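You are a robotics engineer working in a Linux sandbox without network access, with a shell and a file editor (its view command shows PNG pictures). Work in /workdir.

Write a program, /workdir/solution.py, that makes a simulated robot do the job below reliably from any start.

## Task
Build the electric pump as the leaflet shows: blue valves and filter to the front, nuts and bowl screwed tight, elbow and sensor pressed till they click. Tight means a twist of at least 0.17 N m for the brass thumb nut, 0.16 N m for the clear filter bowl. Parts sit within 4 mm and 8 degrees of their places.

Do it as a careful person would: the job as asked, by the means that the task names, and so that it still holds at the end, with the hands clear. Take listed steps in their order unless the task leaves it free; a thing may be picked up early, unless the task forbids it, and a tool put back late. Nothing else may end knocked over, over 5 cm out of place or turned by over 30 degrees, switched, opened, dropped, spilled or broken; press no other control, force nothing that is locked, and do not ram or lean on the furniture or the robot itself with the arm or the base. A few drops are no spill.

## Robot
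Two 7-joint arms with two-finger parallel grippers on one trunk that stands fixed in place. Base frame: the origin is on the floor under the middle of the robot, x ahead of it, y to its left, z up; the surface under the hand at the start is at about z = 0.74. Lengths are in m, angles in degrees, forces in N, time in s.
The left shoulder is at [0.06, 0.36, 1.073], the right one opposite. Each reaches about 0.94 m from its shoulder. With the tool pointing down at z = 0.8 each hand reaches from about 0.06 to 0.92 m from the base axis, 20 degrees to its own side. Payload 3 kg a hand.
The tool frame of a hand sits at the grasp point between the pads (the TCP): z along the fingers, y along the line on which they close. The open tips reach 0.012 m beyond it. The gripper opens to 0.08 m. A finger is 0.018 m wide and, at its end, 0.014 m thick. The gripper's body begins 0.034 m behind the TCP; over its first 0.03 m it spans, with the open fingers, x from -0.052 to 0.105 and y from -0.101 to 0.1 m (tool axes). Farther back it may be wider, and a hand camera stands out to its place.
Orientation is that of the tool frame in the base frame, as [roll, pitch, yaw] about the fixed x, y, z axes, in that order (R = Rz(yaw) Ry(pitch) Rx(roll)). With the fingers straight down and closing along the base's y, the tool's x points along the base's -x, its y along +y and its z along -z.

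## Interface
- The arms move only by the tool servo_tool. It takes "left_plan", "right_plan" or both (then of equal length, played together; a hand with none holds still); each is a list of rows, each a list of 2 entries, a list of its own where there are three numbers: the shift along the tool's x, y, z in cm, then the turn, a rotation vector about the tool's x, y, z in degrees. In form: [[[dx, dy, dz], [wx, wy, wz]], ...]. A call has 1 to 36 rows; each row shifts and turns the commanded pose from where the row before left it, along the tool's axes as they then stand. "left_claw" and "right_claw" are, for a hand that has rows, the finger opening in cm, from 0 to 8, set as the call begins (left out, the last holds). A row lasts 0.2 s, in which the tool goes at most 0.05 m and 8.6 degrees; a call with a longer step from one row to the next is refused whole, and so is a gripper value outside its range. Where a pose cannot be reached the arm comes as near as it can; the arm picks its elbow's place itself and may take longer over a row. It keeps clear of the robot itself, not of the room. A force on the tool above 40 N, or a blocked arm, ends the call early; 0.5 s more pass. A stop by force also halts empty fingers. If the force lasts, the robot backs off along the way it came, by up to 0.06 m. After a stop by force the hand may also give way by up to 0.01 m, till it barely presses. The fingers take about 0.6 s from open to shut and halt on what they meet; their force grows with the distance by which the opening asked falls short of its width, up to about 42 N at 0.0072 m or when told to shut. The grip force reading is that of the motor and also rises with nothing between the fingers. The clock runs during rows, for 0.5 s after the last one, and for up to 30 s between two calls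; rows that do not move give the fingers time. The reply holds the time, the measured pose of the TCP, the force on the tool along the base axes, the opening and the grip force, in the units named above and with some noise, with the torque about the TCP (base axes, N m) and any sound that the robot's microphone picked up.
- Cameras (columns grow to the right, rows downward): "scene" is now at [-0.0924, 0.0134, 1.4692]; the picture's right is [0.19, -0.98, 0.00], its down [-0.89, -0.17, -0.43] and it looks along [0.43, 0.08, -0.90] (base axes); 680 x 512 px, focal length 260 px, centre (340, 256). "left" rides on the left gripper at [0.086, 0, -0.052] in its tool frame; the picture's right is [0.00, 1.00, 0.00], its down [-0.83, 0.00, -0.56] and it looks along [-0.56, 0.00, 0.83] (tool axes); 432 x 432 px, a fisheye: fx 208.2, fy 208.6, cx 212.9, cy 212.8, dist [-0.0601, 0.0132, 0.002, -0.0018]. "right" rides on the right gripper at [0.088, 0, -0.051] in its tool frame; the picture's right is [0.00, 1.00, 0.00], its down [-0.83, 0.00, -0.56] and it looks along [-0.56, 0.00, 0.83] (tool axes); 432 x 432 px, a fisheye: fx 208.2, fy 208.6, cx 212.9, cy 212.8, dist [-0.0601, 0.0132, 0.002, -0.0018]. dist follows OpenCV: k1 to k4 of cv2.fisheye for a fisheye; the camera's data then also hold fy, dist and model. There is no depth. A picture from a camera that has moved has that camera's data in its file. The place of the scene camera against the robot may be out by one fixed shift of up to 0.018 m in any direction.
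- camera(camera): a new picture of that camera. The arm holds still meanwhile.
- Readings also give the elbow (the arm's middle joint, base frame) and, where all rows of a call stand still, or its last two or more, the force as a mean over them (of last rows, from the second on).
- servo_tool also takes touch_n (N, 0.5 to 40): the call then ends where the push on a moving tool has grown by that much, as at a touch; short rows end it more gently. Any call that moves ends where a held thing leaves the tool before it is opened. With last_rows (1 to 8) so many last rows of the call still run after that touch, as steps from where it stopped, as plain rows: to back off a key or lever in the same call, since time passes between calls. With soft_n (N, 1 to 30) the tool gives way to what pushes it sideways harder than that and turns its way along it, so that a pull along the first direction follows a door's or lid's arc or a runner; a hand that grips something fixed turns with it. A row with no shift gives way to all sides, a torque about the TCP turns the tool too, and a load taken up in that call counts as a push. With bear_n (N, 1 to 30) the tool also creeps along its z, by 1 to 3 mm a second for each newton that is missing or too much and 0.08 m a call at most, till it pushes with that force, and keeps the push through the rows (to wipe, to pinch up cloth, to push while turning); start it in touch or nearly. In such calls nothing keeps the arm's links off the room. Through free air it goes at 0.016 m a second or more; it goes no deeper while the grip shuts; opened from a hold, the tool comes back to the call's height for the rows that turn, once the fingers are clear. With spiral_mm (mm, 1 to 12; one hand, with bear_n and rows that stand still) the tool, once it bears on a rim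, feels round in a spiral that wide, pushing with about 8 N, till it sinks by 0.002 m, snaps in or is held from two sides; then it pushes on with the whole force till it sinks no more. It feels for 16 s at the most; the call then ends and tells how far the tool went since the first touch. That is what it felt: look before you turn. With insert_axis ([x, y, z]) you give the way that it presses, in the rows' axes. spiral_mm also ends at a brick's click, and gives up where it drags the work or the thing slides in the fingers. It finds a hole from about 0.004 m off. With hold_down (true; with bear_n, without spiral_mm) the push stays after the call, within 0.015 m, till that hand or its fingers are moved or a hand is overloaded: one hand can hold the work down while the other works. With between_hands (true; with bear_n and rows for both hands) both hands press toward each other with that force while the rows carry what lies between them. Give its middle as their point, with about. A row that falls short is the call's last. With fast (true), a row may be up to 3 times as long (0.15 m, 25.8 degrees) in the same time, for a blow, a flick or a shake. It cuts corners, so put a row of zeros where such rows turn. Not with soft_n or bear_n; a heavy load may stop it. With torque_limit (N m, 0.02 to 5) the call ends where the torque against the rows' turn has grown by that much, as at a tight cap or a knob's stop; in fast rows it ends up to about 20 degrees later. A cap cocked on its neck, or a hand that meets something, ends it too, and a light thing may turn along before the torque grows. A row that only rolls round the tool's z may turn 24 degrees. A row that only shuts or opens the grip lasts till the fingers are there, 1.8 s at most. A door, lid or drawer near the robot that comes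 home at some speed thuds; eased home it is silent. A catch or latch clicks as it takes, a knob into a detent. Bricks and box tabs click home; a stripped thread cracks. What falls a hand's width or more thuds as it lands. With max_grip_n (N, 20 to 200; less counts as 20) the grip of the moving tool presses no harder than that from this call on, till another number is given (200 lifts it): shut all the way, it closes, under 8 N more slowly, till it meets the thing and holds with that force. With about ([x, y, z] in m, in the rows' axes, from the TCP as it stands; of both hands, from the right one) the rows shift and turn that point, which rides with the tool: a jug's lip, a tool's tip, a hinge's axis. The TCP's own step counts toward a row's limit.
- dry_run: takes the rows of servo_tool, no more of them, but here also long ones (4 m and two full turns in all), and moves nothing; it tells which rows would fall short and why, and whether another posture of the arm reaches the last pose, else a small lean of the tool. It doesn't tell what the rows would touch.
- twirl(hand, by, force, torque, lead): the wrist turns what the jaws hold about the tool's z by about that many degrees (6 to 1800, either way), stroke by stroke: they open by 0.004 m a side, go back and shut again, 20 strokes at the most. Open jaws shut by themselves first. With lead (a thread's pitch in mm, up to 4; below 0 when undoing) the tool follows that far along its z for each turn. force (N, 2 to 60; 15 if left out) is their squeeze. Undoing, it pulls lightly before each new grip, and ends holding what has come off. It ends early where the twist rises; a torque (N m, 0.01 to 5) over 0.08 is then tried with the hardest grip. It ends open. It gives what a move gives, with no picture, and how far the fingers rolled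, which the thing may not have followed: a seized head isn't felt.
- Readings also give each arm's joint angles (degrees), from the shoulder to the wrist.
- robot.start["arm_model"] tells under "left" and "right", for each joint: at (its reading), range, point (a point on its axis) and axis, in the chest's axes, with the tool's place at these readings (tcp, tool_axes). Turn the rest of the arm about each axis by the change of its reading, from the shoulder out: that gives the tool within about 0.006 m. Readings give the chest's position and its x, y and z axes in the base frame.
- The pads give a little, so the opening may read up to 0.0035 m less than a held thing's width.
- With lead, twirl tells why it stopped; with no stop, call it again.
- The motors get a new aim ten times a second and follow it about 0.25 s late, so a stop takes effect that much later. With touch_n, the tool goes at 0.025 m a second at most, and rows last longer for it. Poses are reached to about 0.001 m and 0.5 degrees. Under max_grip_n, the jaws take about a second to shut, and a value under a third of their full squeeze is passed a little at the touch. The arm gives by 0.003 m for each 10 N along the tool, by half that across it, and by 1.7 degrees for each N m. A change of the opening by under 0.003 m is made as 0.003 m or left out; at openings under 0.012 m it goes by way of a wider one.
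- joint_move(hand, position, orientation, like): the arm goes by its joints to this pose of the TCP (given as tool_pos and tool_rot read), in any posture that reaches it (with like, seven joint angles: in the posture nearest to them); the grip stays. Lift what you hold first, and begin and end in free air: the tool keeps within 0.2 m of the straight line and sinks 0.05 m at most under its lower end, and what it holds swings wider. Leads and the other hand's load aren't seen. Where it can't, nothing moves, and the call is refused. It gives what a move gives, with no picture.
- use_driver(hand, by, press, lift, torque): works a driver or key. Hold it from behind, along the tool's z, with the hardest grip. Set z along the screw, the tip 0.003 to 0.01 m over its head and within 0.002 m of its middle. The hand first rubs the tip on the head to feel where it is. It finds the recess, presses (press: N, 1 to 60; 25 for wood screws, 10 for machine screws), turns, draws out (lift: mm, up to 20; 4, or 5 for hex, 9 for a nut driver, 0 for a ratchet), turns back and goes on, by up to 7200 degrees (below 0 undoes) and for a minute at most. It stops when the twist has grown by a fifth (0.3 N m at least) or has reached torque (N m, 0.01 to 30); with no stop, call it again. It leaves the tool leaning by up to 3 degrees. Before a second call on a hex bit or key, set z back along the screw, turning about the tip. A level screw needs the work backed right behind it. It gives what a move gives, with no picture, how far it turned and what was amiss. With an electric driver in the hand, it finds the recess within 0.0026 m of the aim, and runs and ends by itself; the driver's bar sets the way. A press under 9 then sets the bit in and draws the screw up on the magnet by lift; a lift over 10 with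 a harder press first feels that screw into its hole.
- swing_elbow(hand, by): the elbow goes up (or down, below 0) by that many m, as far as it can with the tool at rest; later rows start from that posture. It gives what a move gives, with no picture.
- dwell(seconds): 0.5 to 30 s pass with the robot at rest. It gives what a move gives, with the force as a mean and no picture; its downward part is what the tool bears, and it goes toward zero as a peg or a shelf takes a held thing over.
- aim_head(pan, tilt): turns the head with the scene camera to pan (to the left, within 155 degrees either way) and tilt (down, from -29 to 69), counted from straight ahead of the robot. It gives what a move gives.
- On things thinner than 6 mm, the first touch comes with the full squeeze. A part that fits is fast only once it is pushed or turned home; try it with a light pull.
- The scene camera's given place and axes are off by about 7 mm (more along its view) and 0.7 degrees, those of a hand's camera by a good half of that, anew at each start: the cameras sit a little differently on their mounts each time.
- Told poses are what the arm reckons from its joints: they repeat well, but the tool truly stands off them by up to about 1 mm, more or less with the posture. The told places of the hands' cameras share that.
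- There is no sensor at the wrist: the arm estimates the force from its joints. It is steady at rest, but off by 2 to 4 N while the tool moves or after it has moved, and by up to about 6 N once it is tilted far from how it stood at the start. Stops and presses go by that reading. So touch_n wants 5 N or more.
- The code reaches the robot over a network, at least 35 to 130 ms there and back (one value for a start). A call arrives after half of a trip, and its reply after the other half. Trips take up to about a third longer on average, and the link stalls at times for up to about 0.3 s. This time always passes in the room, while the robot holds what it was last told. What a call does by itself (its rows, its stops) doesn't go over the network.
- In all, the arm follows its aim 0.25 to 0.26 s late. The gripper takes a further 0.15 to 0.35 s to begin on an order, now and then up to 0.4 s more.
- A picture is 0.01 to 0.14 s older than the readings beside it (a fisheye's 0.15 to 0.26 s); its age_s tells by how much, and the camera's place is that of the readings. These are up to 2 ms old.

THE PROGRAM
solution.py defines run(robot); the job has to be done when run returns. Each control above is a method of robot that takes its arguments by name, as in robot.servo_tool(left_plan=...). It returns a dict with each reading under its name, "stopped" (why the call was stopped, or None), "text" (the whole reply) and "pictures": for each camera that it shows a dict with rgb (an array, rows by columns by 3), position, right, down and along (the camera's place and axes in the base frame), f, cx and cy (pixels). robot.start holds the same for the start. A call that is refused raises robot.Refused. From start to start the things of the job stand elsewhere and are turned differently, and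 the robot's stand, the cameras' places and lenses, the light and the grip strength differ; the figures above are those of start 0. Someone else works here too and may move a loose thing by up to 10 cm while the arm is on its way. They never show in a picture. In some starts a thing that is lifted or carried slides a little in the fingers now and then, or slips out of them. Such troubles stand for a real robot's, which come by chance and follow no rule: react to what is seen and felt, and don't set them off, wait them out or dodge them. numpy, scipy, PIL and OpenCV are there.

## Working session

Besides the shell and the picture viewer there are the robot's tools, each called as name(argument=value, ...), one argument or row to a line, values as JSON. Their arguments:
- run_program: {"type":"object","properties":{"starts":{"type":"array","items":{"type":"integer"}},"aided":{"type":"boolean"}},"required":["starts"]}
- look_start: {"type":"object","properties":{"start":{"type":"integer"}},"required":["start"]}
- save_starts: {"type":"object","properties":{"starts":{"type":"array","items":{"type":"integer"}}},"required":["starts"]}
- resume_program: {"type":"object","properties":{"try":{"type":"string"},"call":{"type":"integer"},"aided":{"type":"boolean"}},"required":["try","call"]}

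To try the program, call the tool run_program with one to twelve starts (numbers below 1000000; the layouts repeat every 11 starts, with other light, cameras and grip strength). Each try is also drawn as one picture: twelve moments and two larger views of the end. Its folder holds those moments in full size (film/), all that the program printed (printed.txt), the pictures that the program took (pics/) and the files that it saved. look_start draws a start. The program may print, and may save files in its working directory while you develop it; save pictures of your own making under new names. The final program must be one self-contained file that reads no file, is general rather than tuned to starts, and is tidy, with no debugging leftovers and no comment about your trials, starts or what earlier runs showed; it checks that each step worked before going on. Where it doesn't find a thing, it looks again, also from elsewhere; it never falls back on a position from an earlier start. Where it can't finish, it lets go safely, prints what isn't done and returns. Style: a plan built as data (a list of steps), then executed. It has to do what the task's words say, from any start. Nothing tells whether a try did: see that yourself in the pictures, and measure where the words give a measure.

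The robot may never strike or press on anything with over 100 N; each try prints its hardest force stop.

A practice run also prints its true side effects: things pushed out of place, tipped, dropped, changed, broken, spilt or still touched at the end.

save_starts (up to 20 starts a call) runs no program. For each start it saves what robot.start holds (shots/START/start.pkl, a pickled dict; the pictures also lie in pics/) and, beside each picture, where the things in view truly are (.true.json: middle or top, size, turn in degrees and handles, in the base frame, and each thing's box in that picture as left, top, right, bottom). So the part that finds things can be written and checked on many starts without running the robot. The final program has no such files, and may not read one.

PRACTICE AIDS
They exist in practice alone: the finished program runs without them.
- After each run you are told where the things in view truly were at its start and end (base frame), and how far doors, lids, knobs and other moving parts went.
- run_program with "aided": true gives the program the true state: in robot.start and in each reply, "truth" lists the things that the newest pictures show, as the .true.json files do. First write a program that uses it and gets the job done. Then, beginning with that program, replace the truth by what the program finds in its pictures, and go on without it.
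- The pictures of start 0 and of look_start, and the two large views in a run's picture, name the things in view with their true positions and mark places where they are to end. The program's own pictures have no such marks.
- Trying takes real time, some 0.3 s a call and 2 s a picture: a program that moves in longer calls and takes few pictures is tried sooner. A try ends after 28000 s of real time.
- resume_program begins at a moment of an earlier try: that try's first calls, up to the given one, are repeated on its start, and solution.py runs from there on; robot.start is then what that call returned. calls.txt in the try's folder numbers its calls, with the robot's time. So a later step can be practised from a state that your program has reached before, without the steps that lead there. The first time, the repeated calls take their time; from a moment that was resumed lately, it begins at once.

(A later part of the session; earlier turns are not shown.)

```bash
cd /workdir; cat src/f_grasp.py src/h_plan.py
```

```text
# ---------------------------------------------------------------- choosing a grasp

@dataclass(frozen=True)
class Grips:
    """The ways to hold a kind of part: tool poses in the part's frame, widths and costs."""
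    poses: np.ndarray
    widths: np.ndarray
    costs: np.ndarray


@functools.cache
def grips_of(kind):
    poses, widths, costs = [], [], []
    for hold in kind.holds:
        low, high = hold.z
        line = np.linspace(low, high, 25)
        spots = np.array([(x, 0, z) for z in line for x in np.linspace(-0.5, 0.5, 31 if hold.length else 1) * hold.length])
        heights = np.linspace(low - 4, high + 5.5, min(14, int(high - low + 9.5) + 1))
        asides = (0, -10, 10, -22, 22, -36, 36) if hold.length > 50 else (0, -3, 3, -6, 6, -7.5, 7.5)
        closings = [c + half for c in hold.closing for half in (0, 180)] if hold.closing else [90]
        for closing in closings:
            frame = shift(*hold.at, 0) @ turn(Z, closing - 90)
            near = np.vstack([fingers(hold.width + 0.6), PALM[::5]])
            for height, aside, tilt in itertools.product(heights, asides, range(-180, 180, 10)):
                pad = shift(aside, 0, height) @ turn(Y, tilt) @ DOWN
                touched = spots[np.abs(apply(inverse(pad), spots)).max(1) < PAD_HALF]
                overlap = np.ptp(touched[:, 2]) if len(touched) else 0
                pose = frame @ pad @ shift(0, 0, -PAD_MIDDLE)
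                if overlap >= min(4.5, 0.55 * (high - low)) and not kind.shape.meets(apply(pose, near)):
                    poses.append(pose)
                    widths.append(hold.width)
                    costs.append(hold.cost + 0.35 * max(0, min(high - low, 11) - overlap) + abs(aside) * (0.1 if hold.length > 50 else 0.27)
                                 + 0.05 * abs(height - (low + high) / 2) + 0.01 * abs(closing - closings[0]) % 1.8)
    return Grips(np.array(poses), np.array(widths), np.array(costs))


def likenesses(kind, pose):
    """The poses that look the same as this one."""
    if kind.turns:
        spins = np.arange(kind.turns) * 360 / kind.turns
    else:
        spins = heading(pose[2, :2]) + np.arange(0, 360, 10)
    same = [pose @ turn(Z, spin) for spin in spins]
    if kind.two_faced:
        same += [p @ shift(kind.shape.centre) @ turn(X, 180) @ shift(-kind.shape.centre) for p in same]
    return np.array(same)


def nearest_likeness(kind, pose, other):
    """Of the poses that look like the first, the one that is turned least against the other."""
    same = likenesses(kind, pose)
    best = same[(same[:, :3, :3] * other[:3, :3]).sum((1, 2)).argmax()]
    return best if kind.turns else best @ turn(Z, heading((inverse(best) @ other)[:3, 0]))


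STEEPEST = 90
TAKING_GAP, LEAVING_GAP, TWIRLING_GAP = 6, 4, 16
HOVER = 55


class Station:
    """What it costs an arm to have a part in its fingers at one place, for every grip.

    A quick estimate is made for all grips at once; the room for the whole hand is only
    measured for those that come into question.  Where the part is to be screwed on by the
    length of a thread, the tool has to stand on its axis and needs room all round.
    """

    def __init__(self, arm, grips, poses, terrain, gap=TAKING_GAP, lift=HOVER, extra=0, thread=0):
        self.arm, self.grips, self.poses, self.terrain, self.gap, self.thread = arm, grips, poses, terrain, gap, thread
        self.known = {}
        self.costs = np.full((len(grips.costs), len(poses)), np.inf)
        downward = -grips.poses[:, :3, 2] @ poses[:, 2, :3].T
        slant = np.abs(grips.poses[:, :3, 1] @ poses[:, 2, :3].T)
        allowed = (downward >= np.cos(np.radians(3 if thread else STEEPEST + 1))) & (slant < 0.25)
        if thread:
            allowed &= np.linalg.norm(grips.poses[:, :2, 3], axis=1, keepdims=True) < 2.5
        for width in np.unique(grips.widths):
            for pairs in batches(np.argwhere(allowed & (grips.widths == width)[:, None])):
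                tools = poses[pairs[:, 1]] @ grips.poses[pairs[:, 0]]
                keep = terrain.may_fit(outposts(width + gap), tools)
                (g, p), tools = pairs[keep].T, tools[keep]
                slack = np.min([arm.slack(raised(tools, up)) for up in (0, lift / 2, lift)], axis=0)
                lean = np.degrees(np.arccos(np.minimum(downward[g, p], 1)))
                self.costs[g, p] = lean / 30 + (lean / 35) ** 2 + 10 * slant[g, p] + arm.unease(tools, slack)
        self.costs += extra

    def best(self, grip):
        """The cost and the part's pose for the best use of a grip."""
        if grip not in self.known:
            best = np.inf, None
            width = self.grips.widths[grip]
            points = hand(width, width + self.gap)
            if self.thread:
                sweep = [apply(shift(0, 0, self.thread) @ turn(Z, spin), fingers(width + TWIRLING_GAP)) for spin in range(0, 180, 20)]
                points = np.vstack([points, *sweep])
            for p in np.argsort(self.costs[grip]):
                if self.costs[grip, p] >= best[0]:
                    break
                tool = self.poses[p] @ self.grips.poses[grip]
                room = min(self.terrain.room(points, tool), self.terrain.room(PALM, tool) - 1)
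                arm_room = self.terrain.room(self.arm.links(tool)) if room > 0 else 0
                if arm_room >= ARM_ROOM:
                    cost = self.costs[grip, p] + 2.5 / room + 4 / self.terrain.room(PALM, tool) + 28 / arm_room - 2
                    best = min(best, (cost, self.poses[p]), key=lambda b: b[0])
            self.known[grip] = best
        return self.known[grip]


@dataclass
class Transfer:
    """One arm takes a part that has the pose start and lets go of it at the pose end, which may be the seat of a step."""
    cost: float
    arm: Arm
    grip: np.ndarray
    width: float
    start: np.ndarray
    end: np.ndarray
    step: object = None


def link(sources, targets, limit=np.inf, step=None):
    """The best transfer under the limit between the stations, which are listed arm by arm, or None."""
    grips, best = sources[0].grips, None
    bounds = np.array([grips.costs + a.costs.min(1) + b.costs.min(1) + 1 for a, b in zip(sources, targets)])
    for side, grip in zip(*np.unravel_index(np.argsort(bounds, axis=None), bounds.shape)):
        source, target = sources[side], targets[side]
        if bounds[side, grip] >= limit:
            break
        taking, start = source.best(grip)
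        if grips.costs[grip] + taking + target.costs[grip].min() < limit:
            leaving, end = target.best(grip)
            cost = grips.costs[grip] + taking + leaving
            if cost < limit:
                limit, best = cost, Transfer(cost, source.arm, grips.poses[grip], grips.widths[grip], start, end, step)
    return best


@dataclass
class Slide:
    """One arm sets a fingertip on a part and draws it along the way."""
    cost: float
    arm: Arm
    tool: np.ndarray
    way: np.ndarray


def fingertip_on(points, angles):
    """Poses of the open hand, tilted, slanted and spun by the angles, whose lowest corner rests on the points."""
    tools = np.tile(np.eye(4), (len(points), 1, 1))
    tools[:, :3, :3] = Rotation.from_euler("yxz", angles, degrees=True).as_matrix() @ DOWN[:3, :3]
    corners = np.array([(x, y, FINGER_TIP) for x in (-8, 8) for y in (-53, 53)])
    lowest = corners[(tools[:, 2, :3] @ corners.T).argmin(1)]
    tools[:, :3, 3] = points - np.einsum("nij,nj->ni", tools[:, :3, :3], lowest)
    return tools


def touch_points(part, way):
    """The points on top of a part on which a fingertip may draw it, and the one at which it would be least apt to tip."""
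    shape = part.kind.shape
    skin = apply(part.pose, shape.skin[:, :3])
    top = skin[skin[:, 2] > skin[:, 2].max() - 3]
    depth = np.min([s.gap(apply(inverse(part.pose), top - 4 * Z)) for s in shape.solids], axis=0)
    foot = np.ptp(skin[skin[:, 2] < skin[:, 2].min() + 1] @ unit(way)) / 2
    behind = np.clip(0.6 * np.ptp(skin[:, 2]) - 0.7 * foot, 0, 0.55 * foot)
    return top[depth <= np.median(depth) + 0.1], part.centre - behind * unit(way)


def find_slide(arm, part, way, terrain):
    """The best slide along the way that a random search turns up, or None.  A slide with little room costs much."""
    top, ideal = touch_points(part, way)
    random, points, found = np.random.default_rng(0), hand(WIDEST), []
    stops = np.array([shift(way * t) for t in np.linspace(0, 1, 2 + int(np.linalg.norm(way) / 15))])
    tries = np.c_[random.uniform((-60, -45, 0), (60, 45, 360), (30000, 3)), top[random.integers(len(top), size=30000)]]
    for spread in (6, 4, 3, 2, 2, 1, 0):
        tools = fingertip_on(tries[:, 3:], tries[:, :3])
        slack = np.min([arm.slack(move @ tools) for move in (stops[0], stops[-1], shift(0, 0, HOVER))], axis=0)
        costs = (np.hypot(*tries.T[:2]) / 12 + arm.unease(tools, slack)
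                 + 5 * np.linalg.norm((tries[:, 3:] - ideal)[:, :2], axis=1) / part.kind.shape.radius)
        order = np.argsort(costs)[:np.isfinite(costs).sum()]
        for move in (stops[0], stops[-1]):
            order = order[terrain.may_fit(outposts(WIDEST), move @ tools[order])]
        for i in np.r_[order[:50], random.permutation(order[50:])[:200]]:
            poses = stops @ tools[i]
            bodies = np.vstack([apply(pose, points) for pose in poses]), np.vstack([arm.links(pose) for pose in poses])
            crowding = sum((~terrain.keeps(2, body)).sum() for body in bodies)
            room = 2 if crowding else min(terrain.room(bodies[0]) + 1, terrain.room(bodies[1]))
            found.append((costs[i] + 60 / room + 5 * np.sqrt(crowding), crowding, tries[i], tools[i]))
        found = sorted(found, key=lambda f: f[0])[:20]
        if not found or spread < 4 and found[0][1] > 150:
            return None
        tries = np.repeat([f[2] for f in found], 60, axis=0) + random.normal(0, spread, (60 * len(found), 6))
        tries[:, 3:] = top[np.linalg.norm(tries[:, None, 3:] - top, axis=2).argmin(1)]
    return next((Slide(cost, arm, tool, way) for cost, crowding, _, tool in found if not crowding), None)


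# ---------------------------------------------------------------- the plan

@dataclass(frozen=True)
class Thread:
    """A screw joint: its length and pitch, and the twist with which it is tightened (N m)."""
    length: float
    pitch: float
    torque: float


@dataclass(frozen=True)
class Step:
    """A part goes to its seat, given in the pump's frame.

    It is guided over the last stretch, the entry, and may be let go by the drop above its
    seat where the hand has no room to follow.  If it sticks higher up by more than the
    leeway, it will not slide home.  A part with a thread is screwed down from its seat; one
    with a click is pressed till it snaps in.  A part that cannot be brought to its seat as
    it lies may be stood up in a spare seat first.  In its seat a part shows with at least
    the given score.
    """
    name: str
    kind: Kind
    seat: tuple
    entry: float
    drop: float = 0
    leeway: float = 10
    thread: Thread = None
    click: bool = False
    spares: tuple = ()
    shows: float = 0.56


NUT_THREAD, BOWL_THREAD = Thread(6.8, 1, 0.25), Thread(6.6, 3.3, 0.24)
FRONT_HOLES = (-16, -12, 36.7), (16, -12, 36.7)
PLAN = [
    Step("hub on the shaft", HUB, (0, 0, 0), entry=14, drop=10),
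    Step("bearing on the hub", BEARING, (0, 0, 3.5), entry=13.3, drop=10, shows=0.35),
    Step("housing on the studs", HOUSING, (0, 0, 0), entry=80, drop=16),
    Step("diaphragm on the housing", DIAPHRAGM, (0, 0, 19.8), entry=60, drop=4),
    Step("left piston", PISTON, (-16, 0, 20.6), entry=4.2, leeway=1.3),
    Step("right piston", PISTON, (16, 0, 20.6), entry=4.2, leeway=1.3),
    Step("valve plate, blue rings to the front", PLATE, (0, 0, 25), entry=55),
    Step("left red valve", RED_VALVE, (-16, 12, 36.7), entry=6.4, leeway=3.2, spares=FRONT_HOLES),
    Step("right red valve", RED_VALVE, (16, 12, 36.7), entry=6.4, leeway=3.2, spares=FRONT_HOLES),
    Step("left blue valve", BLUE_VALVE, FRONT_HOLES[0], entry=6.4, leeway=3.2),
    Step("right blue valve", BLUE_VALVE, FRONT_HOLES[1], entry=6.4, leeway=3.2),
    Step("pump head, filter socket to the front", HEAD, (0, 0, 42.8), entry=37),
    Step("left thumb nut", NUT, (-42, 0, 69.5), entry=10, thread=NUT_THREAD),
    Step("right thumb nut", NUT, (42, 0, 69.5), entry=10, thread=NUT_THREAD),
    Step("filter in its socket", FILTER, (0, -48, 61), entry=13.5, shows=0.15),
    Step("bowl over the filter", BOWL, (0, -48, 73.7), entry=24, thread=BOWL_THREAD),
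    Step("elbow in the rear port", ELBOW, (0, 41, 57.3), entry=14, click=True, shows=0.3),
    Step("sensor in the middle port", SENSOR, (0, 0, 62.8), entry=7.5, click=True, shows=0.3),
]

# The cost of a transfer above which a part is rather set down on the way, and the cost of doing so.
AWKWARD, DETOUR = 11, 4


def seat_stations(arms, step, pump, terrain):
    same = likenesses(step.kind, pump @ shift(step.seat))
    drops = np.linspace(0, step.drop, 5 if step.drop else 1)
    poses, extra = np.vstack([raised(same, drop) for drop in drops]), np.repeat(0.25 * drops, len(same))
    return [Station(arm, grips_of(step.kind), poses, terrain, LEAVING_GAP, max(HOVER, step.entry + 20), extra,
                    step.thread.length if step.thread else 0) for arm in arms]


def way_stations(bench, terrain, kind, arms):
    """Batches of poses in which a part may be set down, upright ones first."""
    for rests, count in ((kind.rests[:1], 3), ([rest for rest in kind.rests if abs(rest[0]) > 80], 2)):
        poses = [pose for rest in rests for pose in resting_poses(kind, *rest)[::2 if kind.turns else 1]]
        for place in bench.spots(terrain, kind, arms, count if poses else 0):
            yield [shift(place) @ pose for pose in poses]


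def stations_at(arms, kind, pose, terrain):
    return [Station(arm, grips_of(kind), likenesses(kind, pose), terrain) for arm in arms]


def taking_cost(arms, kind, pose, terrain):
    stations = stations_at(arms, kind, pose, terrain)
    transfer = link(stations, stations)
    return transfer.cost / 2 if transfer else np.inf


def choose_transfer(bench, arms, part, step, limit=AWKWARD):
    """The best transfer of the part to its seat or, if none costs less than the limit, to a place on the way."""
    kind, terrain = part.kind, bench.terrain(part)
    sources = stations_at(arms, kind, part.pose, terrain)
    spares = [replace(step, seat=seat) for seat in step.spares
              if all(distance(p.pose, bench.pump @ shift(seat)) > 5 for p in bench.loose + bench.built)]
    goals = [(goal, seat_stations(arms, goal, bench.pump, terrain)) for goal in [step] + spares]

    def onward(stations, bound=np.inf):
        return next(filter(None, (link(stations, seats, bound, goal) for goal, seats in goals)), None)

    best = onward(sources) if limit else None
    if best and best.cost < limit or not link(sources, sources):
        return best
    for poses in way_stations(bench, terrain, kind, arms):
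        for pose in poses:
            bound = best.cost - DETOUR if best else np.inf
            stations = stations_at(arms, kind, pose, terrain)
            first = link(sources, stations, bound - 1)
            if first:
                second = onward(stations, bound - first.cost)
                first.cost += DETOUR + (second.cost if second else 40 + angle_between(pose[:3, 2], Z) / 3)
                best = first if best is None or first.cost < best.cost else best
        if best and best.cost < 40:
            break
    return best


def slid(part, way, terrain):
    """The pose in which a part comes to rest when it is drawn along the way; None if it meets a step or stays on one."""
    corners = apply(part.pose, part.kind.shape.corners)
    skin = apply(part.pose, part.kind.shape.skin[:, :3])
    under = np.array([terrain.height(skin + t * way).max() for t in np.linspace(0, 1, 15)])
    ground = terrain.height(np.vstack([skin, corners]) + way, 3)
    if np.diff(under).max() > 1 or np.ptp(ground) > 1 or ground.max() < corners[:, 2].min() - 10:
        return None
    upward = part.pose[:3, 2] * np.sign(part.pose[2, 2])
    pose = shift(part.centre + way) @ (swing(upward, Z) if upward[2] > 0.75 else np.eye(4)) @ shift(-part.centre) @ part.pose
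    return raised(pose, ground.max() - apply(pose, part.kind.shape.corners)[:, 2].min())


def choose_slide(bench, arms, part):
    """The best way to draw a part that cannot be taken to where it can, or else a stretch of that way; None if there is none."""
    terrain, ways = bench.terrain(part), []
    for length in (20, 35, 50, 70, 95, 125):
        for way in (apply(turn(Z, bearing), length * X) for bearing in range(0, 360, 24)):
            pose = slid(part, way, terrain)
            if pose is not None:
                ways.append((taking_cost(arms, part.kind, pose, terrain) + length / 50, way))
        if sum(cost < 7 for cost, _ in ways) > 1:
            break
    ways = [way for cost, way in sorted(ways, key=lambda w: w[0])[:4] if cost < np.inf]
    slides = []
    for way in ways + [length * unit(way) for length in (30, 16) for way in ways[:3] if np.linalg.norm(way) > length + 5]:
        slides += filter(None, (find_slide(arm, part, way, terrain) for arm in arms))
        if any(slide.cost < 2 * AWKWARD for slide in slides):
            break
    return min(slides, key=lambda slide: slide.cost - np.linalg.norm(slide.way) / 10, default=None)


def choose_mat_slide(bench, arms, way):
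    """How to draw the mat along the way with the shut fingers, as near to its middle as there is room; None if it cannot go."""
    after = bench.with_mat(shift(way) @ bench.mat)
    if any(after.on_mat(p) != bench.on_mat(p) for p in bench.loose if p in after.loose):
        return None
    terrains = bench.terrain(), after.terrain()
    for spot, yaw, arm in itertools.product(sorted(square(90, 15), key=np.linalg.norm), (0, 45, -45, 90, -90), arms[::-1]):
        tool = shift(apply(bench.mat, spot + Z * (MAT_HEIGHT + FINGER_TIP))) @ turn(Z, yaw) @ DOWN
        if all(arm.slack(pose) > 15 and terrain.room(np.vstack([apply(raised(pose, 9), hand(0)), arm.links(pose)])) >= 8
               for pose, terrain in zip((tool, shift(way) @ tool), terrains)):
            return Slide(0, arm, tool, way)
    return None


def choose_pull(bench, arms, part):
    """How to draw the mat so much nearer that the part on it can be taken, or None."""
    for length in range(20, 90, 10):
        way = -length * bench.mat[:3, 1]
        after = bench.with_mat(shift(way) @ bench.mat)
        moved = after.loose[bench.loose.index(part)]
        if taking_cost(arms, part.kind, moved.pose, after.terrain(moved)) < 4:
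            return choose_mat_slide(bench, arms, way)
    return None


def choose_push(bench, arms, part):
    """How to move the mat away from a part that lies hemmed in beside it, or None."""
    offset = apply(inverse(bench.mat), part.centre)[:2]
    side = np.argmax(np.abs(offset) - np.divide(MAT_SIZE, 2))
    way = -45 * np.sign(offset[side]) * bench.mat[:3, side]
    after = bench.with_mat(shift(way) @ bench.mat)
    if taking_cost(arms, part.kind, part.pose, after.terrain(part)) < np.inf or choose_slide(after, arms, part):
        return choose_mat_slide(bench, arms, way)
    return None


def choose(bench, arms, step):
    """What to do next for the step: a part and its transfer or slide.  It may be a part that is in the way, or none for the mat."""
    parts = [part for part in bench.loose if part.kind is step.kind]
    options = [(part, choose_transfer(bench, arms, part, step)) for part in parts]
    part, transfer = min(options, key=lambda option: option[1].cost if option[1] else np.inf)
    if transfer:
        return part, transfer
    for part in parts:
        near = sorted((p for p in bench.loose if p is not part), key=lambda p: np.linalg.norm(p.centre - part.centre))[:4]
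        for group in [[p] for p in near] + [near[:n] for n in (2, 3)]:
            if taking_cost(arms, part.kind, part.pose, bench.terrain(part, *group)) < AWKWARD:
                for other in group:
                    transfer = choose_transfer(bench, arms, other, next(s for s in PLAN if s.kind is other.kind), 0)
                    if transfer:
                        return other, transfer
        pull = bench.on_mat(part) and choose_pull(bench, arms, part)
        if pull:
            return None, pull
        slide = choose_slide(bench, arms, part)
        if slide:
            return part, slide
        push = not bench.on_mat(part) and choose_push(bench, arms, part)
        if push:
            return None, push
    return parts[0], None
```

```bash
cd /workdir; cat src/c_vision2.py; cat dev/hook.py; cat dev/rr.py
```

```text
# ---------------------------------------------------------------- finding things

# Scores of a match between a shape and the pictures.
PLAIN, FAIR, FAINT, POOR, HOPELESS = 0.8, 0.45, 0.38, 0.33, 0.15
CELL, TILT_COST = 3, 0.01
# A part rests at a tilt as slight as this only where an edge props it up.
PROPPED = 30


@dataclass(eq=False)
class Part:
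    """A part as it was seen.  The score tells that it is there, the merit which of two poses is the right one."""
    kind: Kind
    pose: np.ndarray
    score: float = 1
    sharpness: float = 0
    views: list = field(default_factory=list)
    misses: int = 0

    @property
    def merit(self):
        return self.score + 0.65 * self.sharpness

    @property
    def centre(self):
        return apply(self.pose, self.kind.shape.centre)

    @property
    def thing(self):
        return self.kind.shape, self.pose


def better(a, b):
    return b if a is None or b.merit > a.merit else a


def square(reach, step):
    """Level offsets on a grid."""
    line = np.arange(-int(reach / step), int(reach / step) + 1) * step
    return np.stack(np.meshgrid(line, line, [0.0]), -1).reshape(-1, 3)


def scan(pictures, shape, pose, offsets=np.zeros((1, 3)), screens=()):
    """The best score of a shape over some shifts of a pose, and the pose that has it."""
    scores, weights = zip(*[p.match(shape, pose, offsets, screens) for p in pictures])
    scores = np.dot(weights, scores) / (sum(weights) + 1e-6)
    return scores.max(), shift(offsets[scores.argmax()]) @ pose


def locate(pictures, shape, pose, reach, yaws, screens=()):
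    """The score and pose of a large thing that stands within reach of the pose."""
    turned = [nudge(pose, np.r_[0, 0, 0, 0, 0, yaw], pose[:3, 3]) for yaw in yaws]
    rough = sorted((scan(pictures, shape, p, square(reach, 5), screens) for p in turned), key=lambda r: -r[0])
    fitted = [refine(pictures, shape, p, [8, 8, 0, 0, 0, 3], (6, 4, 3, 2), screens) for _, p in rough[:3]]
    return max((scan(pictures, shape, p, screens=screens) for p in fitted), key=lambda r: r[0])


def find_mat(picture):
    """The rough pose of the nearest green mat in a picture of the whole bench, or None."""
    cells = np.stack(np.meshgrid(np.arange(150, 1150, 5), np.arange(-700, 700, 5), [TABLE_HEIGHT]), -1)[:, :, 0]
    uv = picture.project(cells)
    lightness, redness, _ = np.moveaxis(picture.colours()[picture.index(uv)], 2, 0)
    seen = picture.inside(uv) & (lightness > np.median(lightness) - 0.3)
    green = np.uint8(seen & (redness < np.percentile(redness[seen], 3) + 0.06))
    green = cv2.morphologyEx(cv2.morphologyEx(green, cv2.MORPH_OPEN, np.ones((3, 3))), cv2.MORPH_CLOSE, np.ones((9, 9)))
    count, labels = cv2.connectedComponents(green)
    boxes = [cv2.minAreaRect(np.float32(cells[labels == k][:, :2])) for k in range(1, count)]
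    boxes = [box for box in boxes if np.abs(np.sort(box[1]) - MAT_SIZE).max() < 55]
    if not boxes:
        return None
    centre, _, angle = min(boxes, key=lambda box: np.hypot(*box[0]))
    return shift(*centre, TABLE_HEIGHT) @ turn(Z, (angle + 45) % 90 - 135)


def learn_cast(pictures, mat):
    """Takes a camera's colour cast from how it shows the mat."""
    points, seen = apply(mat, square(100, 8) + Z * MAT_HEIGHT), []
    for p in pictures:
        free = p.free(apply(inverse(p.camera), points))
        seen.append(p.colours()[p.index(p.project(points[free]))])
    seen = np.vstack(seen)
    if len(seen) > 100:
        pictures[0].eye.cast = np.median(seen, axis=0) - next(row[1] for row in COLOURS if row[0] == "mat")


def best_views(pictures, point, screens, count):
    seeing = [p for p in pictures if p.free(apply(inverse(p.camera), [point]), screens)[0]]
    return sorted(seeing, key=lambda p: np.linalg.norm(p.camera[:3, 3] - point))[:count]


@functools.cache
def resting_poses(kind, tilt, roll):
    """Poses of a part that rests so on the level z = 0, with its middle over the origin."""
    flat = tilt % 180 == 0
    yaws = [0] if flat and not kind.turns else range(0, 360 // (kind.turns if flat else 1), 12 if kind.turns else 30)
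    poses = [turn(Z, yaw) @ turn(X, tilt) @ turn(Z, roll) @ shift(-kind.shape.centre) for yaw in yaws]
    return [shift(0, 0, -apply(pose, kind.shape.corners)[:, 2].min()) @ pose for pose in poses]


def settle(views, kind, pose, screens):
    """The part fitted to the views: at the height and tilt of the pose, unless it clearly lies otherwise."""
    best = None
    for spread, handicap in (([3, 3, 0, 0, 0, 8], 0), ([2, 2, 3, 0, 0, 5], 0.1), ([2, 2, 3, 10, 10, 5], 0.11)):
        pose = refine(views, kind.shape, pose, spread, (2.5, 1.5) if best else (4, 2.5, 1.5), screens)
        score = scan(views, kind.shape, pose, screens=screens)[0]
        sharpness = np.mean([p.sharpness(kind.shape, pose, screens) for p in views])
        best = better(best, Part(kind, pose, score - handicap, sharpness))
    return best


def identify(views, kind, place, levels, screens):
    """The pose near the place that explains the views best as a part of this kind."""
    step = max(1.2 * np.linalg.norm(views[0].camera[:3, 3] - place) / views[0].focal[0], 0.05 * kind.shape.radius)
    reach = 3 + 0.36 * kind.shape.radius
    offsets, best = square(reach, max(step, reach / 6)), None
    for rests in (kind.rests[:1], [rest for rest in kind.rests[1:] if len(levels) > 1 or not 0 < rest[0] <= PROPPED]):
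        rough = []
        for level, rest in itertools.product(levels, rests):
            scans = [scan(views[:4], kind.shape, shift(*place[:2], level) @ pose, offsets, screens) for pose in resting_poses(kind, *rest)]
            handicap = 0.03 * min(kind.rests.index(rest), 2)
            rough += [(score, handicap, pose) for score, pose in sorted(scans, key=lambda r: -r[0])[:3 if len(rests) == 1 else 2]]
        for score, handicap, pose in sorted(rough, key=lambda r: r[1] - r[0])[:5]:
            if best is None or score > best.score - 0.12:
                part = settle(views, kind, pose, screens)
                best = better(best, replace(part, score=part.score - handicap))
        if not 0 < best.score < PLAIN:
            return best
    _, pose = scan(views[:4], kind.shape, best.pose, square(kind.shape.radius, max(step, reach / 6)), screens)
    return better(best, settle(views, kind, pose, screens)) if distance(pose, best.pose) > reach / 2 else best


def see_held(picture, kind, held):
    """The pose of a part in the tool's frame: as it was taken, unless it has clearly slid down or swung between the pads."""
    shape, tool = kind.shape, picture.tool
    across = unit(np.cross(tool[:3, 1], Z))
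    axes = np.c_[across, tool[:3, 1], np.cross(across, tool[:3, 1])]
    slides, guesses = np.arange(-2, 13.0), []
    for tilt in range(-24, 25, 4):
        pose = tool @ shift(0, 0, PAD_MIDDLE) @ turn(Y, tilt) @ shift(0, 0, -PAD_MIDDLE) @ held
        scores = picture.match(shape, pose, np.outer(-slides, axes[:, 2]), ())[0] - TILT_COST * abs(tilt) - 0.004 * np.abs(slides)
        guesses.append((scores.max(), shift(-slides[scores.argmax()] * axes[:, 2]) @ pose))
    best = taken = Part(kind, tool @ held, max(0.25, scan([picture], shape, tool @ held)[0] + 0.04))
    for pose in [taken.pose] + [pose for _, pose in sorted(guesses, key=lambda g: -g[0])[:2]]:
        pose = refine([picture], shape, pose, [0.5, 0.3, 1.2, 0.2, 0.6, 0.1], (3, 2, 1.5), (), axes)
        best = better(best, Part(kind, pose, scan([picture], shape, pose)[0] - TILT_COST * swerve(pose, taken.pose)))
    return held if distance(best.pose, taken.pose) < 3 and swerve(best.pose, taken.pose) < 5 else inverse(tool) @ best.pose


def likely_places(pictures, kinds, cells, usable, screens):
    """For each kind, the cells round which the pictures show most of its paints, with their merits."""
    sights, places = {}, {}
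    for height in (9, 20):
        points, sights[height] = cells[usable] + Z * height, []
        for p in pictures:
            q = apply(inverse(p.camera), points)
            far = np.linalg.norm(q, axis=1)
            near = np.flatnonzero(far < 480)
            near = near[p.free(q[near], screens)]
            sights[height].append((p, near, p.pixels(q[near]), (300 / far[near]) ** 3))
    for kind in kinds:
        total, weight = np.zeros(usable.sum()), np.full(usable.sum(), 0.1)
        for p, near, uv, share in sights[9 if kind.shape.high[2] < 17 else 20]:
            total[near] += share * np.max([p.paint_match(uv, PAINTS.index(paint)) for paint in kind.paints], axis=0)
            weight[near] += share
        merit = np.zeros(usable.shape, np.float32)
        merit[usable] = np.maximum(total / weight + 0.2, 0)
        size = np.mean((kind.shape.high - kind.shape.low)[:2]) / 2 / CELL
        merit = cv2.GaussianBlur(merit, (0, 0), 0.65 * size) - 0.7 * cv2.GaussianBlur(merit, (0, 0), 1.5 * size)
        peaks = usable & (merit > 0.02) & (merit == cv2.dilate(merit, np.ones((2 * int(size) + 1,) * 2)))
        places[kind] = sorted(zip(merit[peaks], cells[peaks]), key=lambda peak: -peak[0])
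    return places


def overlap(a, b):
    """Whether two parts would lie in one another."""
    if np.linalg.norm(a.centre - b.centre) > a.kind.shape.radius + b.kind.shape.radius:
        return False
    cores = [p.kind.shape.centre + 0.6 * (p.kind.shape.skin[:, :3] - p.kind.shape.centre) for p in (a, b)]
    return any(q.kind.shape.meets(apply(inverse(q.pose) @ p.pose, core)) for p, q, core in zip((a, b), (b, a), cores))
# ---- development hook: logging against the truth
import pickle, time, traceback, os
np.set_printoptions(precision=1, suppress=True, linewidth=200)
KINDS = {'hub': HUB, 'bearing': BEARING, 'housing': HOUSING, 'diaphragm': DIAPHRAGM, 'piston': PISTON, 'plate': PLATE, 'blue': BLUE_VALVE, 'red': RED_VALVE,
         'head': HEAD, 'nut': NUT, 'gauze': FILTER, 'bowl': BOWL, 'elbow': ELBOW, 'sensor': SENSOR}
NAMES = {k.name: k for k in KINDS.values()}
def kind_of(t): return next((k for n, k in KINDS.items() if n in t['name'].split()), None)
class G: n = 0; t = 0; truth = []; seen = []; job = None; meta = {}; shut = None
def log(*a):
    with open('log.txt', 'a') as f: print(f'{G.n} {G.t:.0f}s', *a, file=f)
class Spy:
    def __init__(s, r): s.r = r; s.start = r.start; s.Refused = r.Refused
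    def __getattr__(s, name):
        def call(**a):
            try: rep = getattr(s.r, name)(**a)
            except s.Refused as e: log('REFUSED', name, e); raise
            G.n += 1; G.t = rep.get('t', G.t)
            if name == 'camera':
                G.truth = [t for t in rep.get('truth', []) if kind_of(t)]
                G.seen = [u for u in G.seen if not any(t['name'] == u['name'] and np.linalg.norm(np.subtract(t['centre'], u['centre'])) < .01 for t in G.truth)] + G.truth
            else:
                h = a.get('hand') or ('left' if 'left_plan' in a else 'right'); st = rep.get('stopped'); extra = ['REACH ' + str(v)[:70] for k, v in rep.items() if 'reach' in k]
                if G.shut and a.get(h + '_claw') == 0 and not -4 < rep[h + '_width'] * 1000 - G.shut < 2: log('    SHUT', rep[h + '_width'], G.shut)
                if name == 'joint_move' or abs(rep[h + '_joint angles'][2]) > 90: log('    JOINTS', h, np.array(rep[h + '_joint angles']).round())
                if st or rep.get('heard') or extra or name != 'servo_tool' or 'bear_n' in a or 'torque_limit' in a:
                    log('   ', name[:5], {k: v for k, v in a.items() if k in ('bear_n', 'spiral_mm', 'by', 'torque_limit')} or '', 'z %.1f' % (rep[h + '_tool_pos'][2] * 1000), 'w %.1f' % (rep[h + '_width'] * 1000), np.array(rep[h + '_wrist_force']),
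                        (st or '').split('hand): ')[-1].replace('the force on the tool changed by as much as was asked', 'TOUCH').split('; the commanded')[0][:80], rep.get('heard') or '', rep.get('fingers rolled', ''), *extra)
            return rep
        return call
def err(part, pool=None):
    ts = [t for t in (G.truth if pool is None else pool) if kind_of(t) is part.kind]
    if not ts: return '(no truth)'
    t = min(ts, key=lambda t: np.linalg.norm(np.array(t['centre']) * 1000 - part.centre)); tilt = angle_between(part.pose[:3, 2], Z)
    yaw = ' yaw %.0f' % ((heading(part.pose[:3, 0]) - t['yaw'] + 180 / part.kind.turns) % (360 / part.kind.turns) - 180 / part.kind.turns) if part.kind.turns else ''
    return f"e{part.centre - np.array(t['centre']) * 1000} tilt {tilt:.0f}/{t['tilt']}{yaw}"
def wrap(owner, name):
    def deco(f):
        old = getattr(owner, name) if owner else globals()[name]
        new = lambda *a, **k: f(old, *a, **k)
        setattr(owner, name, new) if owner else globals().__setitem__(name, new)
    return deco
def pack(job):
    b = job.bench
    return dict(pump=b.pump, mat=b.mat, leaf=b.leaflets, loose=[(p.kind.name, p.pose, p.score) for p in b.loose], built=[(p.kind.name, p.pose, p.score) for p in b.built],
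                eyes={a.name: (a.eye.fix, a.eye.cast) for a in job.arms})
def keep(tag, **more): pickle.dump(dict(pack(G.job), **more), open(f's{G.n:04d}_{tag}.pk', 'wb'))
def inp(p): return apply(inverse(G.job.bench.pump), p)[:2].round()
@wrap(Arm, 'look')
def _(old, arm):
    p = old(arm); p.n = G.n; G.meta[G.n] = dict(hand=arm.name, tool=arm.tool, opening=arm.opening, truth=G.truth); pickle.dump(G.meta, open('meta.pk', 'wb')); return p
@wrap(Job, 'survey')
def _(old, job):
    try: old(job)
    except Exception: log(traceback.format_exc()); raise
    log('survey pump', job.bench.pump[:3, 3], '%.1f' % heading(job.bench.pump[:3, 0]), 'missing', [k.name for k in job.bench.missing()], 'cpu %.0f' % time.process_time())
    for p in job.bench.loose:
        if p.score < .55: log('   ', p.kind.name, '%.2f' % p.score, err(p, G.seen))
@wrap(Job, 'carry_out')
def _(old, job, step):
    keep('step'); log('==', step.name, 'cpu %.0f' % time.process_time())
    try: old(job, step)
    except Hopeless: raise
    except Exception: log(traceback.format_exc()); raise
@wrap(None, 'choose')
def _(old, bench, arms, step):
    keep('choose'); part, m = old(bench, arms, step); lean = lambda t: round(angle_between(t[:3, 2], -Z))
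    if part is None: log('pull mat', m.arm.name, m.way)
    elif isinstance(m, Slide): log('slide', part.kind.name, inp(part.centre), m.arm.name, 'c%.0f' % m.cost, m.way @ bench.pump[:3, :2], lean(m.tool))
    elif m: log('take', part.kind.name, inp(part.centre), m.arm.name, 'c%.0f' % m.cost, lean(m.start @ m.grip), lean(m.end @ m.grip), m.step.seat if m.step else f'to {inp(m.end[:3, 3])}')
    return part, m
@wrap(Bench, 'review')
def _(old, bench, pictures, part, closely=False):
    if closely: keep('review', pics=[p.n for p in pictures], part=bench.loose.index(part))
    c = part.centre; old(bench, pictures, part, closely)
    if closely or part not in bench.loose: log('  saw' if part in bench.loose else '  LOST', part.kind.name, '%.2f' % part.score, 'moved %.0f' % np.linalg.norm(part.centre - c), err(part))
@wrap(Bench, 'detect')
def _(old, bench, *a):
    before = list(bench.loose); old(bench, *a)
    if before and len(before) + len(bench.built) > 4:
        for p in bench.loose:
            if p not in before: log('  FOUND', p.kind.name, inp(p.centre), '%.2f' % p.score, err(p, G.seen))
@wrap(None, 'see_held')
def _(old, picture, kind, held):
    keep('held', pics=[picture.n], kind=kind.name, held=held); new = old(picture, kind, held)
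    log('  held w%.1f' % picture.opening, 'before', err(Part(kind, picture.tool @ held)), 'after', err(Part(kind, picture.tool @ new))); return new
@wrap(Job, 'insert')
def _(old, job, step):
    old(job, step); l = job.load; c = step.kind.shape.centre; log('  in %.1f' % (apply(l.arm.tool @ l.held, c) - apply(job.seat(step), c))[2])
@wrap(Job, 'inspect')
def _(old, job, arm, part, step):
    p = old(job, arm, part, step); keep('inspect', step=[s.name for s in PLAN].index(step.name), seat=step.seat); log('  inspect %.2f' % p.score, p.centre - apply(job.bench.pump @ shift(step.seat), p.kind.shape.centre), '%.0f' % heading(p.pose[:3, 0]), err(p)); return p
@wrap(Job, 'follow_mat')
def _(old, job, arm, way=0 * X):
    old(job, arm, way); d = inverse(job.bench.mat_home) @ job.bench.mat; log('  mat', d[:2, 3], '%.1f' % heading(d[:3, 0]))
@wrap(Job, 'shut')
def _(old, job, part, pose, transfer):
    G.shut = transfer.width
    try: old(job, part, pose, transfer)
    finally: G.shut = None
@wrap(Job, 'search')
def _(old, job, kind): log('SEARCH', kind.name); return old(job, kind)
_init = Job.__init__
def init(job, robot): _init(job, robot); G.job = job
Job.__init__ = init
_print = print
def print(*a, **k):
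    _print(*a, **k)
    if 'file' not in k: log('!!', *a)
_run = run
def run(robot):
    import resource
    try: _run(Spy(robot))
    except Exception: log(traceback.format_exc()); raise
INJECTED = {}; INJECT = True
@wrap(None, 'see_held')
def _(old, picture, kind, held):
    new = old(picture, kind, held)
    if kind in (ELBOW, SENSOR) and kind not in INJECTED and INJECT and abs(G.job.bench.pump[1, 3] - 160) < 5 and G.job.load.transfer.step:
        INJECTED[kind] = 1; log('  INJECT'); return new @ turn(Z, 12)
    return new
"""access to a logged run"""
from util import *
import os, re, sol
NAMES={k.name:k for k in KINDS.values()}
class Run:
    def __init__(s,name):
        s.dir=glob.glob(f'/workdir/runs/*{name}')[-1]; s.meta=pickle.load(open(s.dir+'/meta.pk','rb'))
        fs=sorted((f for f in glob.glob(s.dir+'/pics/*.png') if re.search(r'/\d+_(left|right)\.png',f) and '/000_' not in f),key=lambda f:int(os.path.basename(f).split('_')[0]))
        s.files=dict(zip(sorted(s.meta),fs)); assert len(fs)==len(s.meta),(len(fs),len(s.meta))
        s.eyes={h:Eye(*e) for h,e in s.state(s.tags('step')[0])['eyes'].items()} if s.tags('step') else {h:Eye() for h in ('left','right')}
    def tags(s,t): return sorted(glob.glob(f'{s.dir}/s*_{t}.pk'))
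    def state(s,f): return pickle.load(open(f if '/' in f else f'{s.dir}/{f}.pk','rb'))
    def pic(s,n):
        m=s.meta[n]; f=s.files[n]; d=json.load(open(f[:-3]+'json')); d['rgb']=cv2.imread(f)[...,::-1].copy()
        p=Picture(d,s.eyes[m['hand']],m['tool'],m['opening']); p.truth=m['truth']; p.n=n; p.hand=m['hand']; return p
    def bench(s,st):
        if isinstance(st,str): st=s.state(st)
        b=Bench(st['pump'],st['mat'],PLAN); b.leaflets=st['leaf']
        b.loose=[Part(NAMES[n],p,sc) for n,p,sc in st['loose']]; b.built=[Part(NAMES[n],p,sc) for n,p,sc in st['built']]; return b
def truth_of(part,truth):
    ts=[t for t in truth if kind_of(t) is part.kind]
    return min(ts,key=lambda t:np.linalg.norm(np.array(t['centre'])*1000-part.centre)) if ts else None
```

```bash
cd /workdir; grep -n "" runs/024_start441/log.txt | sed -n '/right red valve/,$p' | head -60 | cut -c1-260
```

```text
68:209 506s == right red valve cpu 115
69:209 506s take red valve [ 323. -124.] left c4 0 0 (16, 12, 36.7)
70:213 514s   saw red valve 0.80 moved 1 e[ 0.7 -1.  -0.1] tilt 0/0
71:217 521s     servo  z 772.5 w 10.8 [-1.3  0.5  4.5] the force on the tool passed its limit at 40 N (the readings are from after the   
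72:220 528s   held w12.7 before e[ -0.1 -33.3  24.4] tilt 0/0 after e[ -0.1 -33.3  24.4] tilt 0/0
73:223 534s     servo  z 896.9 w 12.7 [-0.5  0.   0.9] TOUCH  
74:223 534s   in -3.8
75:228 539s   inspect 0.44 [2.  1.4 0. ] -89 e[  2.1 -31.7   0.1] tilt 0/0
76:234 547s == left blue valve cpu 119
77:234 547s take blue valve [ 267. -125.] left c4 0 0 (-16, -12, 36.7)
78:238 558s   saw blue valve 0.69 moved 1 e[ 1.9 -1.2 -0.1] tilt 0/0
79:245 571s   held w10.1 before e[ 2.1 -1.   3.2] tilt 0/10 after e[ 2.1 -1.   3.2] tilt 0/10
80:248 575s     servo  z 908.8 w 10.1 [-0.3 -0.4 -0.5] TOUCH  
81:249 583s     servo {'bear_n': 10, 'spiral_mm': 4} z 904.7 w 10.1 [1.1 0.9 1.4] it sank and bears again, or is held from two sides  
82:250 584s     servo  z 904.7 w 10.1 [0.2 1.1 1.2] TOUCH  
83:251 591s     servo {'bear_n': 10, 'spiral_mm': 4} z 904.0 w 9.8 [-2.4  0.1  1.3] it sank and bears again, or is held from two sides  
84:251 591s   in 3.1
85:256 596s   inspect 0.73 [-0.5  1.2  0. ] -91 e[-0.3  1.1  0.1] tilt 0/0
86:256 596s == right blue valve cpu 125
87:256 596s take blue valve [ 157. -125.] left c5 0 0 (16, -12, 36.7)
88:260 605s   saw blue valve 0.75 moved 1 e[ 1.4 -1.  -0.1] tilt 0/0
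89:264 612s     servo  z 771.8 w 10.8 [-1.2 -1.5  2. ] the force on the tool passed its limit at 40 N (the readings are from after the   
90:267 618s   held w12.0 before e[1.7 0.3 4.5] tilt 0/3 after e[ 2.1 -0.5  1.4] tilt 4/3
91:270 622s     servo  z 906.9 w 12.0 [-1.3  1.   0.5] TOUCH  
92:271 628s     servo {'bear_n': 10, 'spiral_mm': 4} z 898.8 w 12.0 [-1.7 -1.   1.3] it sank and bears again, or is held from two sides  
93:271 628s   in -4.3
94:276 633s   inspect 0.69 [-1.6  1.7  0. ] -90 e[ 0.5 -0.4  0.1] tilt 0/0
95:276 633s == pump head, filter socket to the front cpu 130
96:276 633s take pump head [-401.  -69.] left c3 10 10 (0, 0, 42.8)
97:280 643s   saw pump head 0.71 moved 2 e[1.6 0.4 0.8] tilt 1/0 yaw 0
98:287 659s   held w55.9 before e[0.7 0.2 1. ] tilt 0/1 yaw 1 after e[0.7 0.2 1. ] tilt 0/1 yaw 1
99:290 667s     servo  z 905.1 w 55.9 [-0.7 -0.4  3.6] TOUCH  
100:290 667s   in 1.6
101:295 672s   inspect 0.81 [0.6 0.7 0. ] -90 e[ 0.6  1.5 -0.4] tilt 0/0 yaw -0
102:295 672s == left thumb nut cpu 136
103:295 672s take thumb nut [293. -64.] left c5 0 0 (-42, 0, 69.5)
104:299 680s   saw thumb nut 0.95 moved 0 e[ 1.7 -0.5  0.4] tilt 0/0
105:306 696s   held w23.5 before e[ 0.7  0.2 -0.6] tilt 0/0 after e[ 0.7  0.2 -0.6] tilt 0/0
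106:309 701s     servo  z 940.2 w 23.5 [-1.   0.1 -0.9] TOUCH  
107:310 703s     servo {'bear_n': 10, 'spiral_mm': 4} z 930.4 w 23.5 [0.  0.4 0.5] it sank and bears again, or is held from two sides  
108:310 703s   in -0.6
109:311 767s     twirl {'by': 1800} z 927.9 w 37.7 [-0.6 -0.7  0.4]   1040.0
110:312 830s     twirl {'by': 1800} z 925.1 w 37.7 [ 0.8  0.6 -0.3]   900.0
111:313 872s     twirl {'by': 1800} z 924.5 w 57.8 [-0.9  0.5  0.1] the twist at the wrist rose to the torque asked for  235.0
112:315 875s == right thumb nut cpu 140
113:315 875s take thumb nut [293.   3.] left c5 0 0 (42, 0, 69.5)
114:319 881s   saw thumb nut 0.93 moved 1 e[ 1.8 -0.5  0.4] tilt 0/0
115:326 896s   held w24.0 before e[ 0.8 -0.7 -0.4] tilt 0/0 after e[ 0.8 -0.7 -0.4] tilt 0/0
116:329 901s     servo  z 930.3 w 24.0 [-2.2  0.1  1.9] TOUCH  
117:330 912s     servo {'bear_n': 10, 'spiral_mm': 4} z 929.8 w 24.0 [ 0.1 -0.8  1.7] it sank and bears again, or is held from two sides  
118:330 912s   in -1.2
119:331 976s     twirl {'by': 1800} z 927.6 w 38.2 [0.3 0.3 1.3]   1040.0
120:332 1039s     twirl {'by': 1800} z 926.4 w 37.9 [-0.2  0.3  0.5]   900.0
121:333 1075s     twirl {'by': 1800} z 926.0 w 37.4 [-1.7  0.   0. ] the twist at the wrist rose to the torque asked for  235.0
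122:335 1078s == filter in its socket cpu 142
123:335 1078s take filter [292.  81.] right c3 10 10 (0, -48, 61)
124:340 1094s   saw filter 0.71 moved 2 e[0.3 0.6 0. ] tilt 0/0
125:347 1110s   held w24.5 before e[-0.7 -1.  -0.9] tilt 0/0 after e[-0.7 -1.  -0.9] tilt 0/0
126:350 1114s     servo  z 951.5 w 24.5 [ 0.2 -0.6  2. ] TOUCH  
127:351 1128s     servo {'bear_n': 10, 'spiral_mm': 4} z 937.5 w 24.5 [-0.9 -0.7  1.4] it sank and bears again, or is held from two sides  
```

```bash
cd /workdir; ls runs/024_start441 | grep -v '^s0' | head -20; sed -n '210,222p' runs/024_start441/calls.txt | cut -c1-420; grep -n "passed its limit" runs/02[0-4]*/log.txt | cut -c1-140 | head -50
```

```text
calls.txt
film
film.png
log.txt
meta.pk
pics
printed.txt
solution.py
210 512.0 s servo_tool
211 512.0 s camera
212 513.7 s servo_tool
213 513.7 s camera
214 514.8 s servo_tool
215 517.4 s servo_tool
216 519.7 s servo_tool
217 520.7 s servo_tool
218 522.5 s servo_tool
219 528.5 s servo_tool
220 528.6 s camera
221 529.5 s servo_tool
222 531.2 s servo_tool
runs/021_start431/log.txt:173:489 1699s     servo {'bear_n': 10, 'spiral_mm': 4} z 943.2 w 41.4 [-2.2 -0.7 -1.3] the force on the tool passe
runs/021_start439/log.txt:44:157 390s     servo {'bear_n': 10, 'spiral_mm': 4} z 880.8 w 22.2 [ 1.3 -2.4  1.3] the force on the tool passed 
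runs/024_start441/log.txt:71:217 521s     servo  z 772.5 w 10.8 [-1.3  0.5  4.5] the force on the tool passed its limit at 40 N (the reading
runs/024_start441/log.txt:89:264 612s     servo  z 771.8 w 10.8 [-1.2 -1.5  2. ] the force on the tool passed its limit at 40 N (the reading
runs/024_start442/log.txt:139:332 1566s     servo  z 752.5 w 55.3 [-0.2 -0.5 -0.1] the force on the tool passed its limit at 40 N (the readi
runs/024_start445/log.txt:155:427 1369s     servo  z 925.7 w 27.2 [-1.5  0.8  0.4] the force on the tool passed its limit at 40 N (the readi
runs/024_start447/log.txt:94:261 621s     servo  z 774.1 w 10.3 [0.2 0.4 2.5] the force on the tool passed its limit at 40 N (the readings a
runs/024_start449/log.txt:44:118 283s     servo  z 752.3 w 70.5 [-3.   0.5  3.3] the force on the tool passed its limit at 40 N (the reading
```

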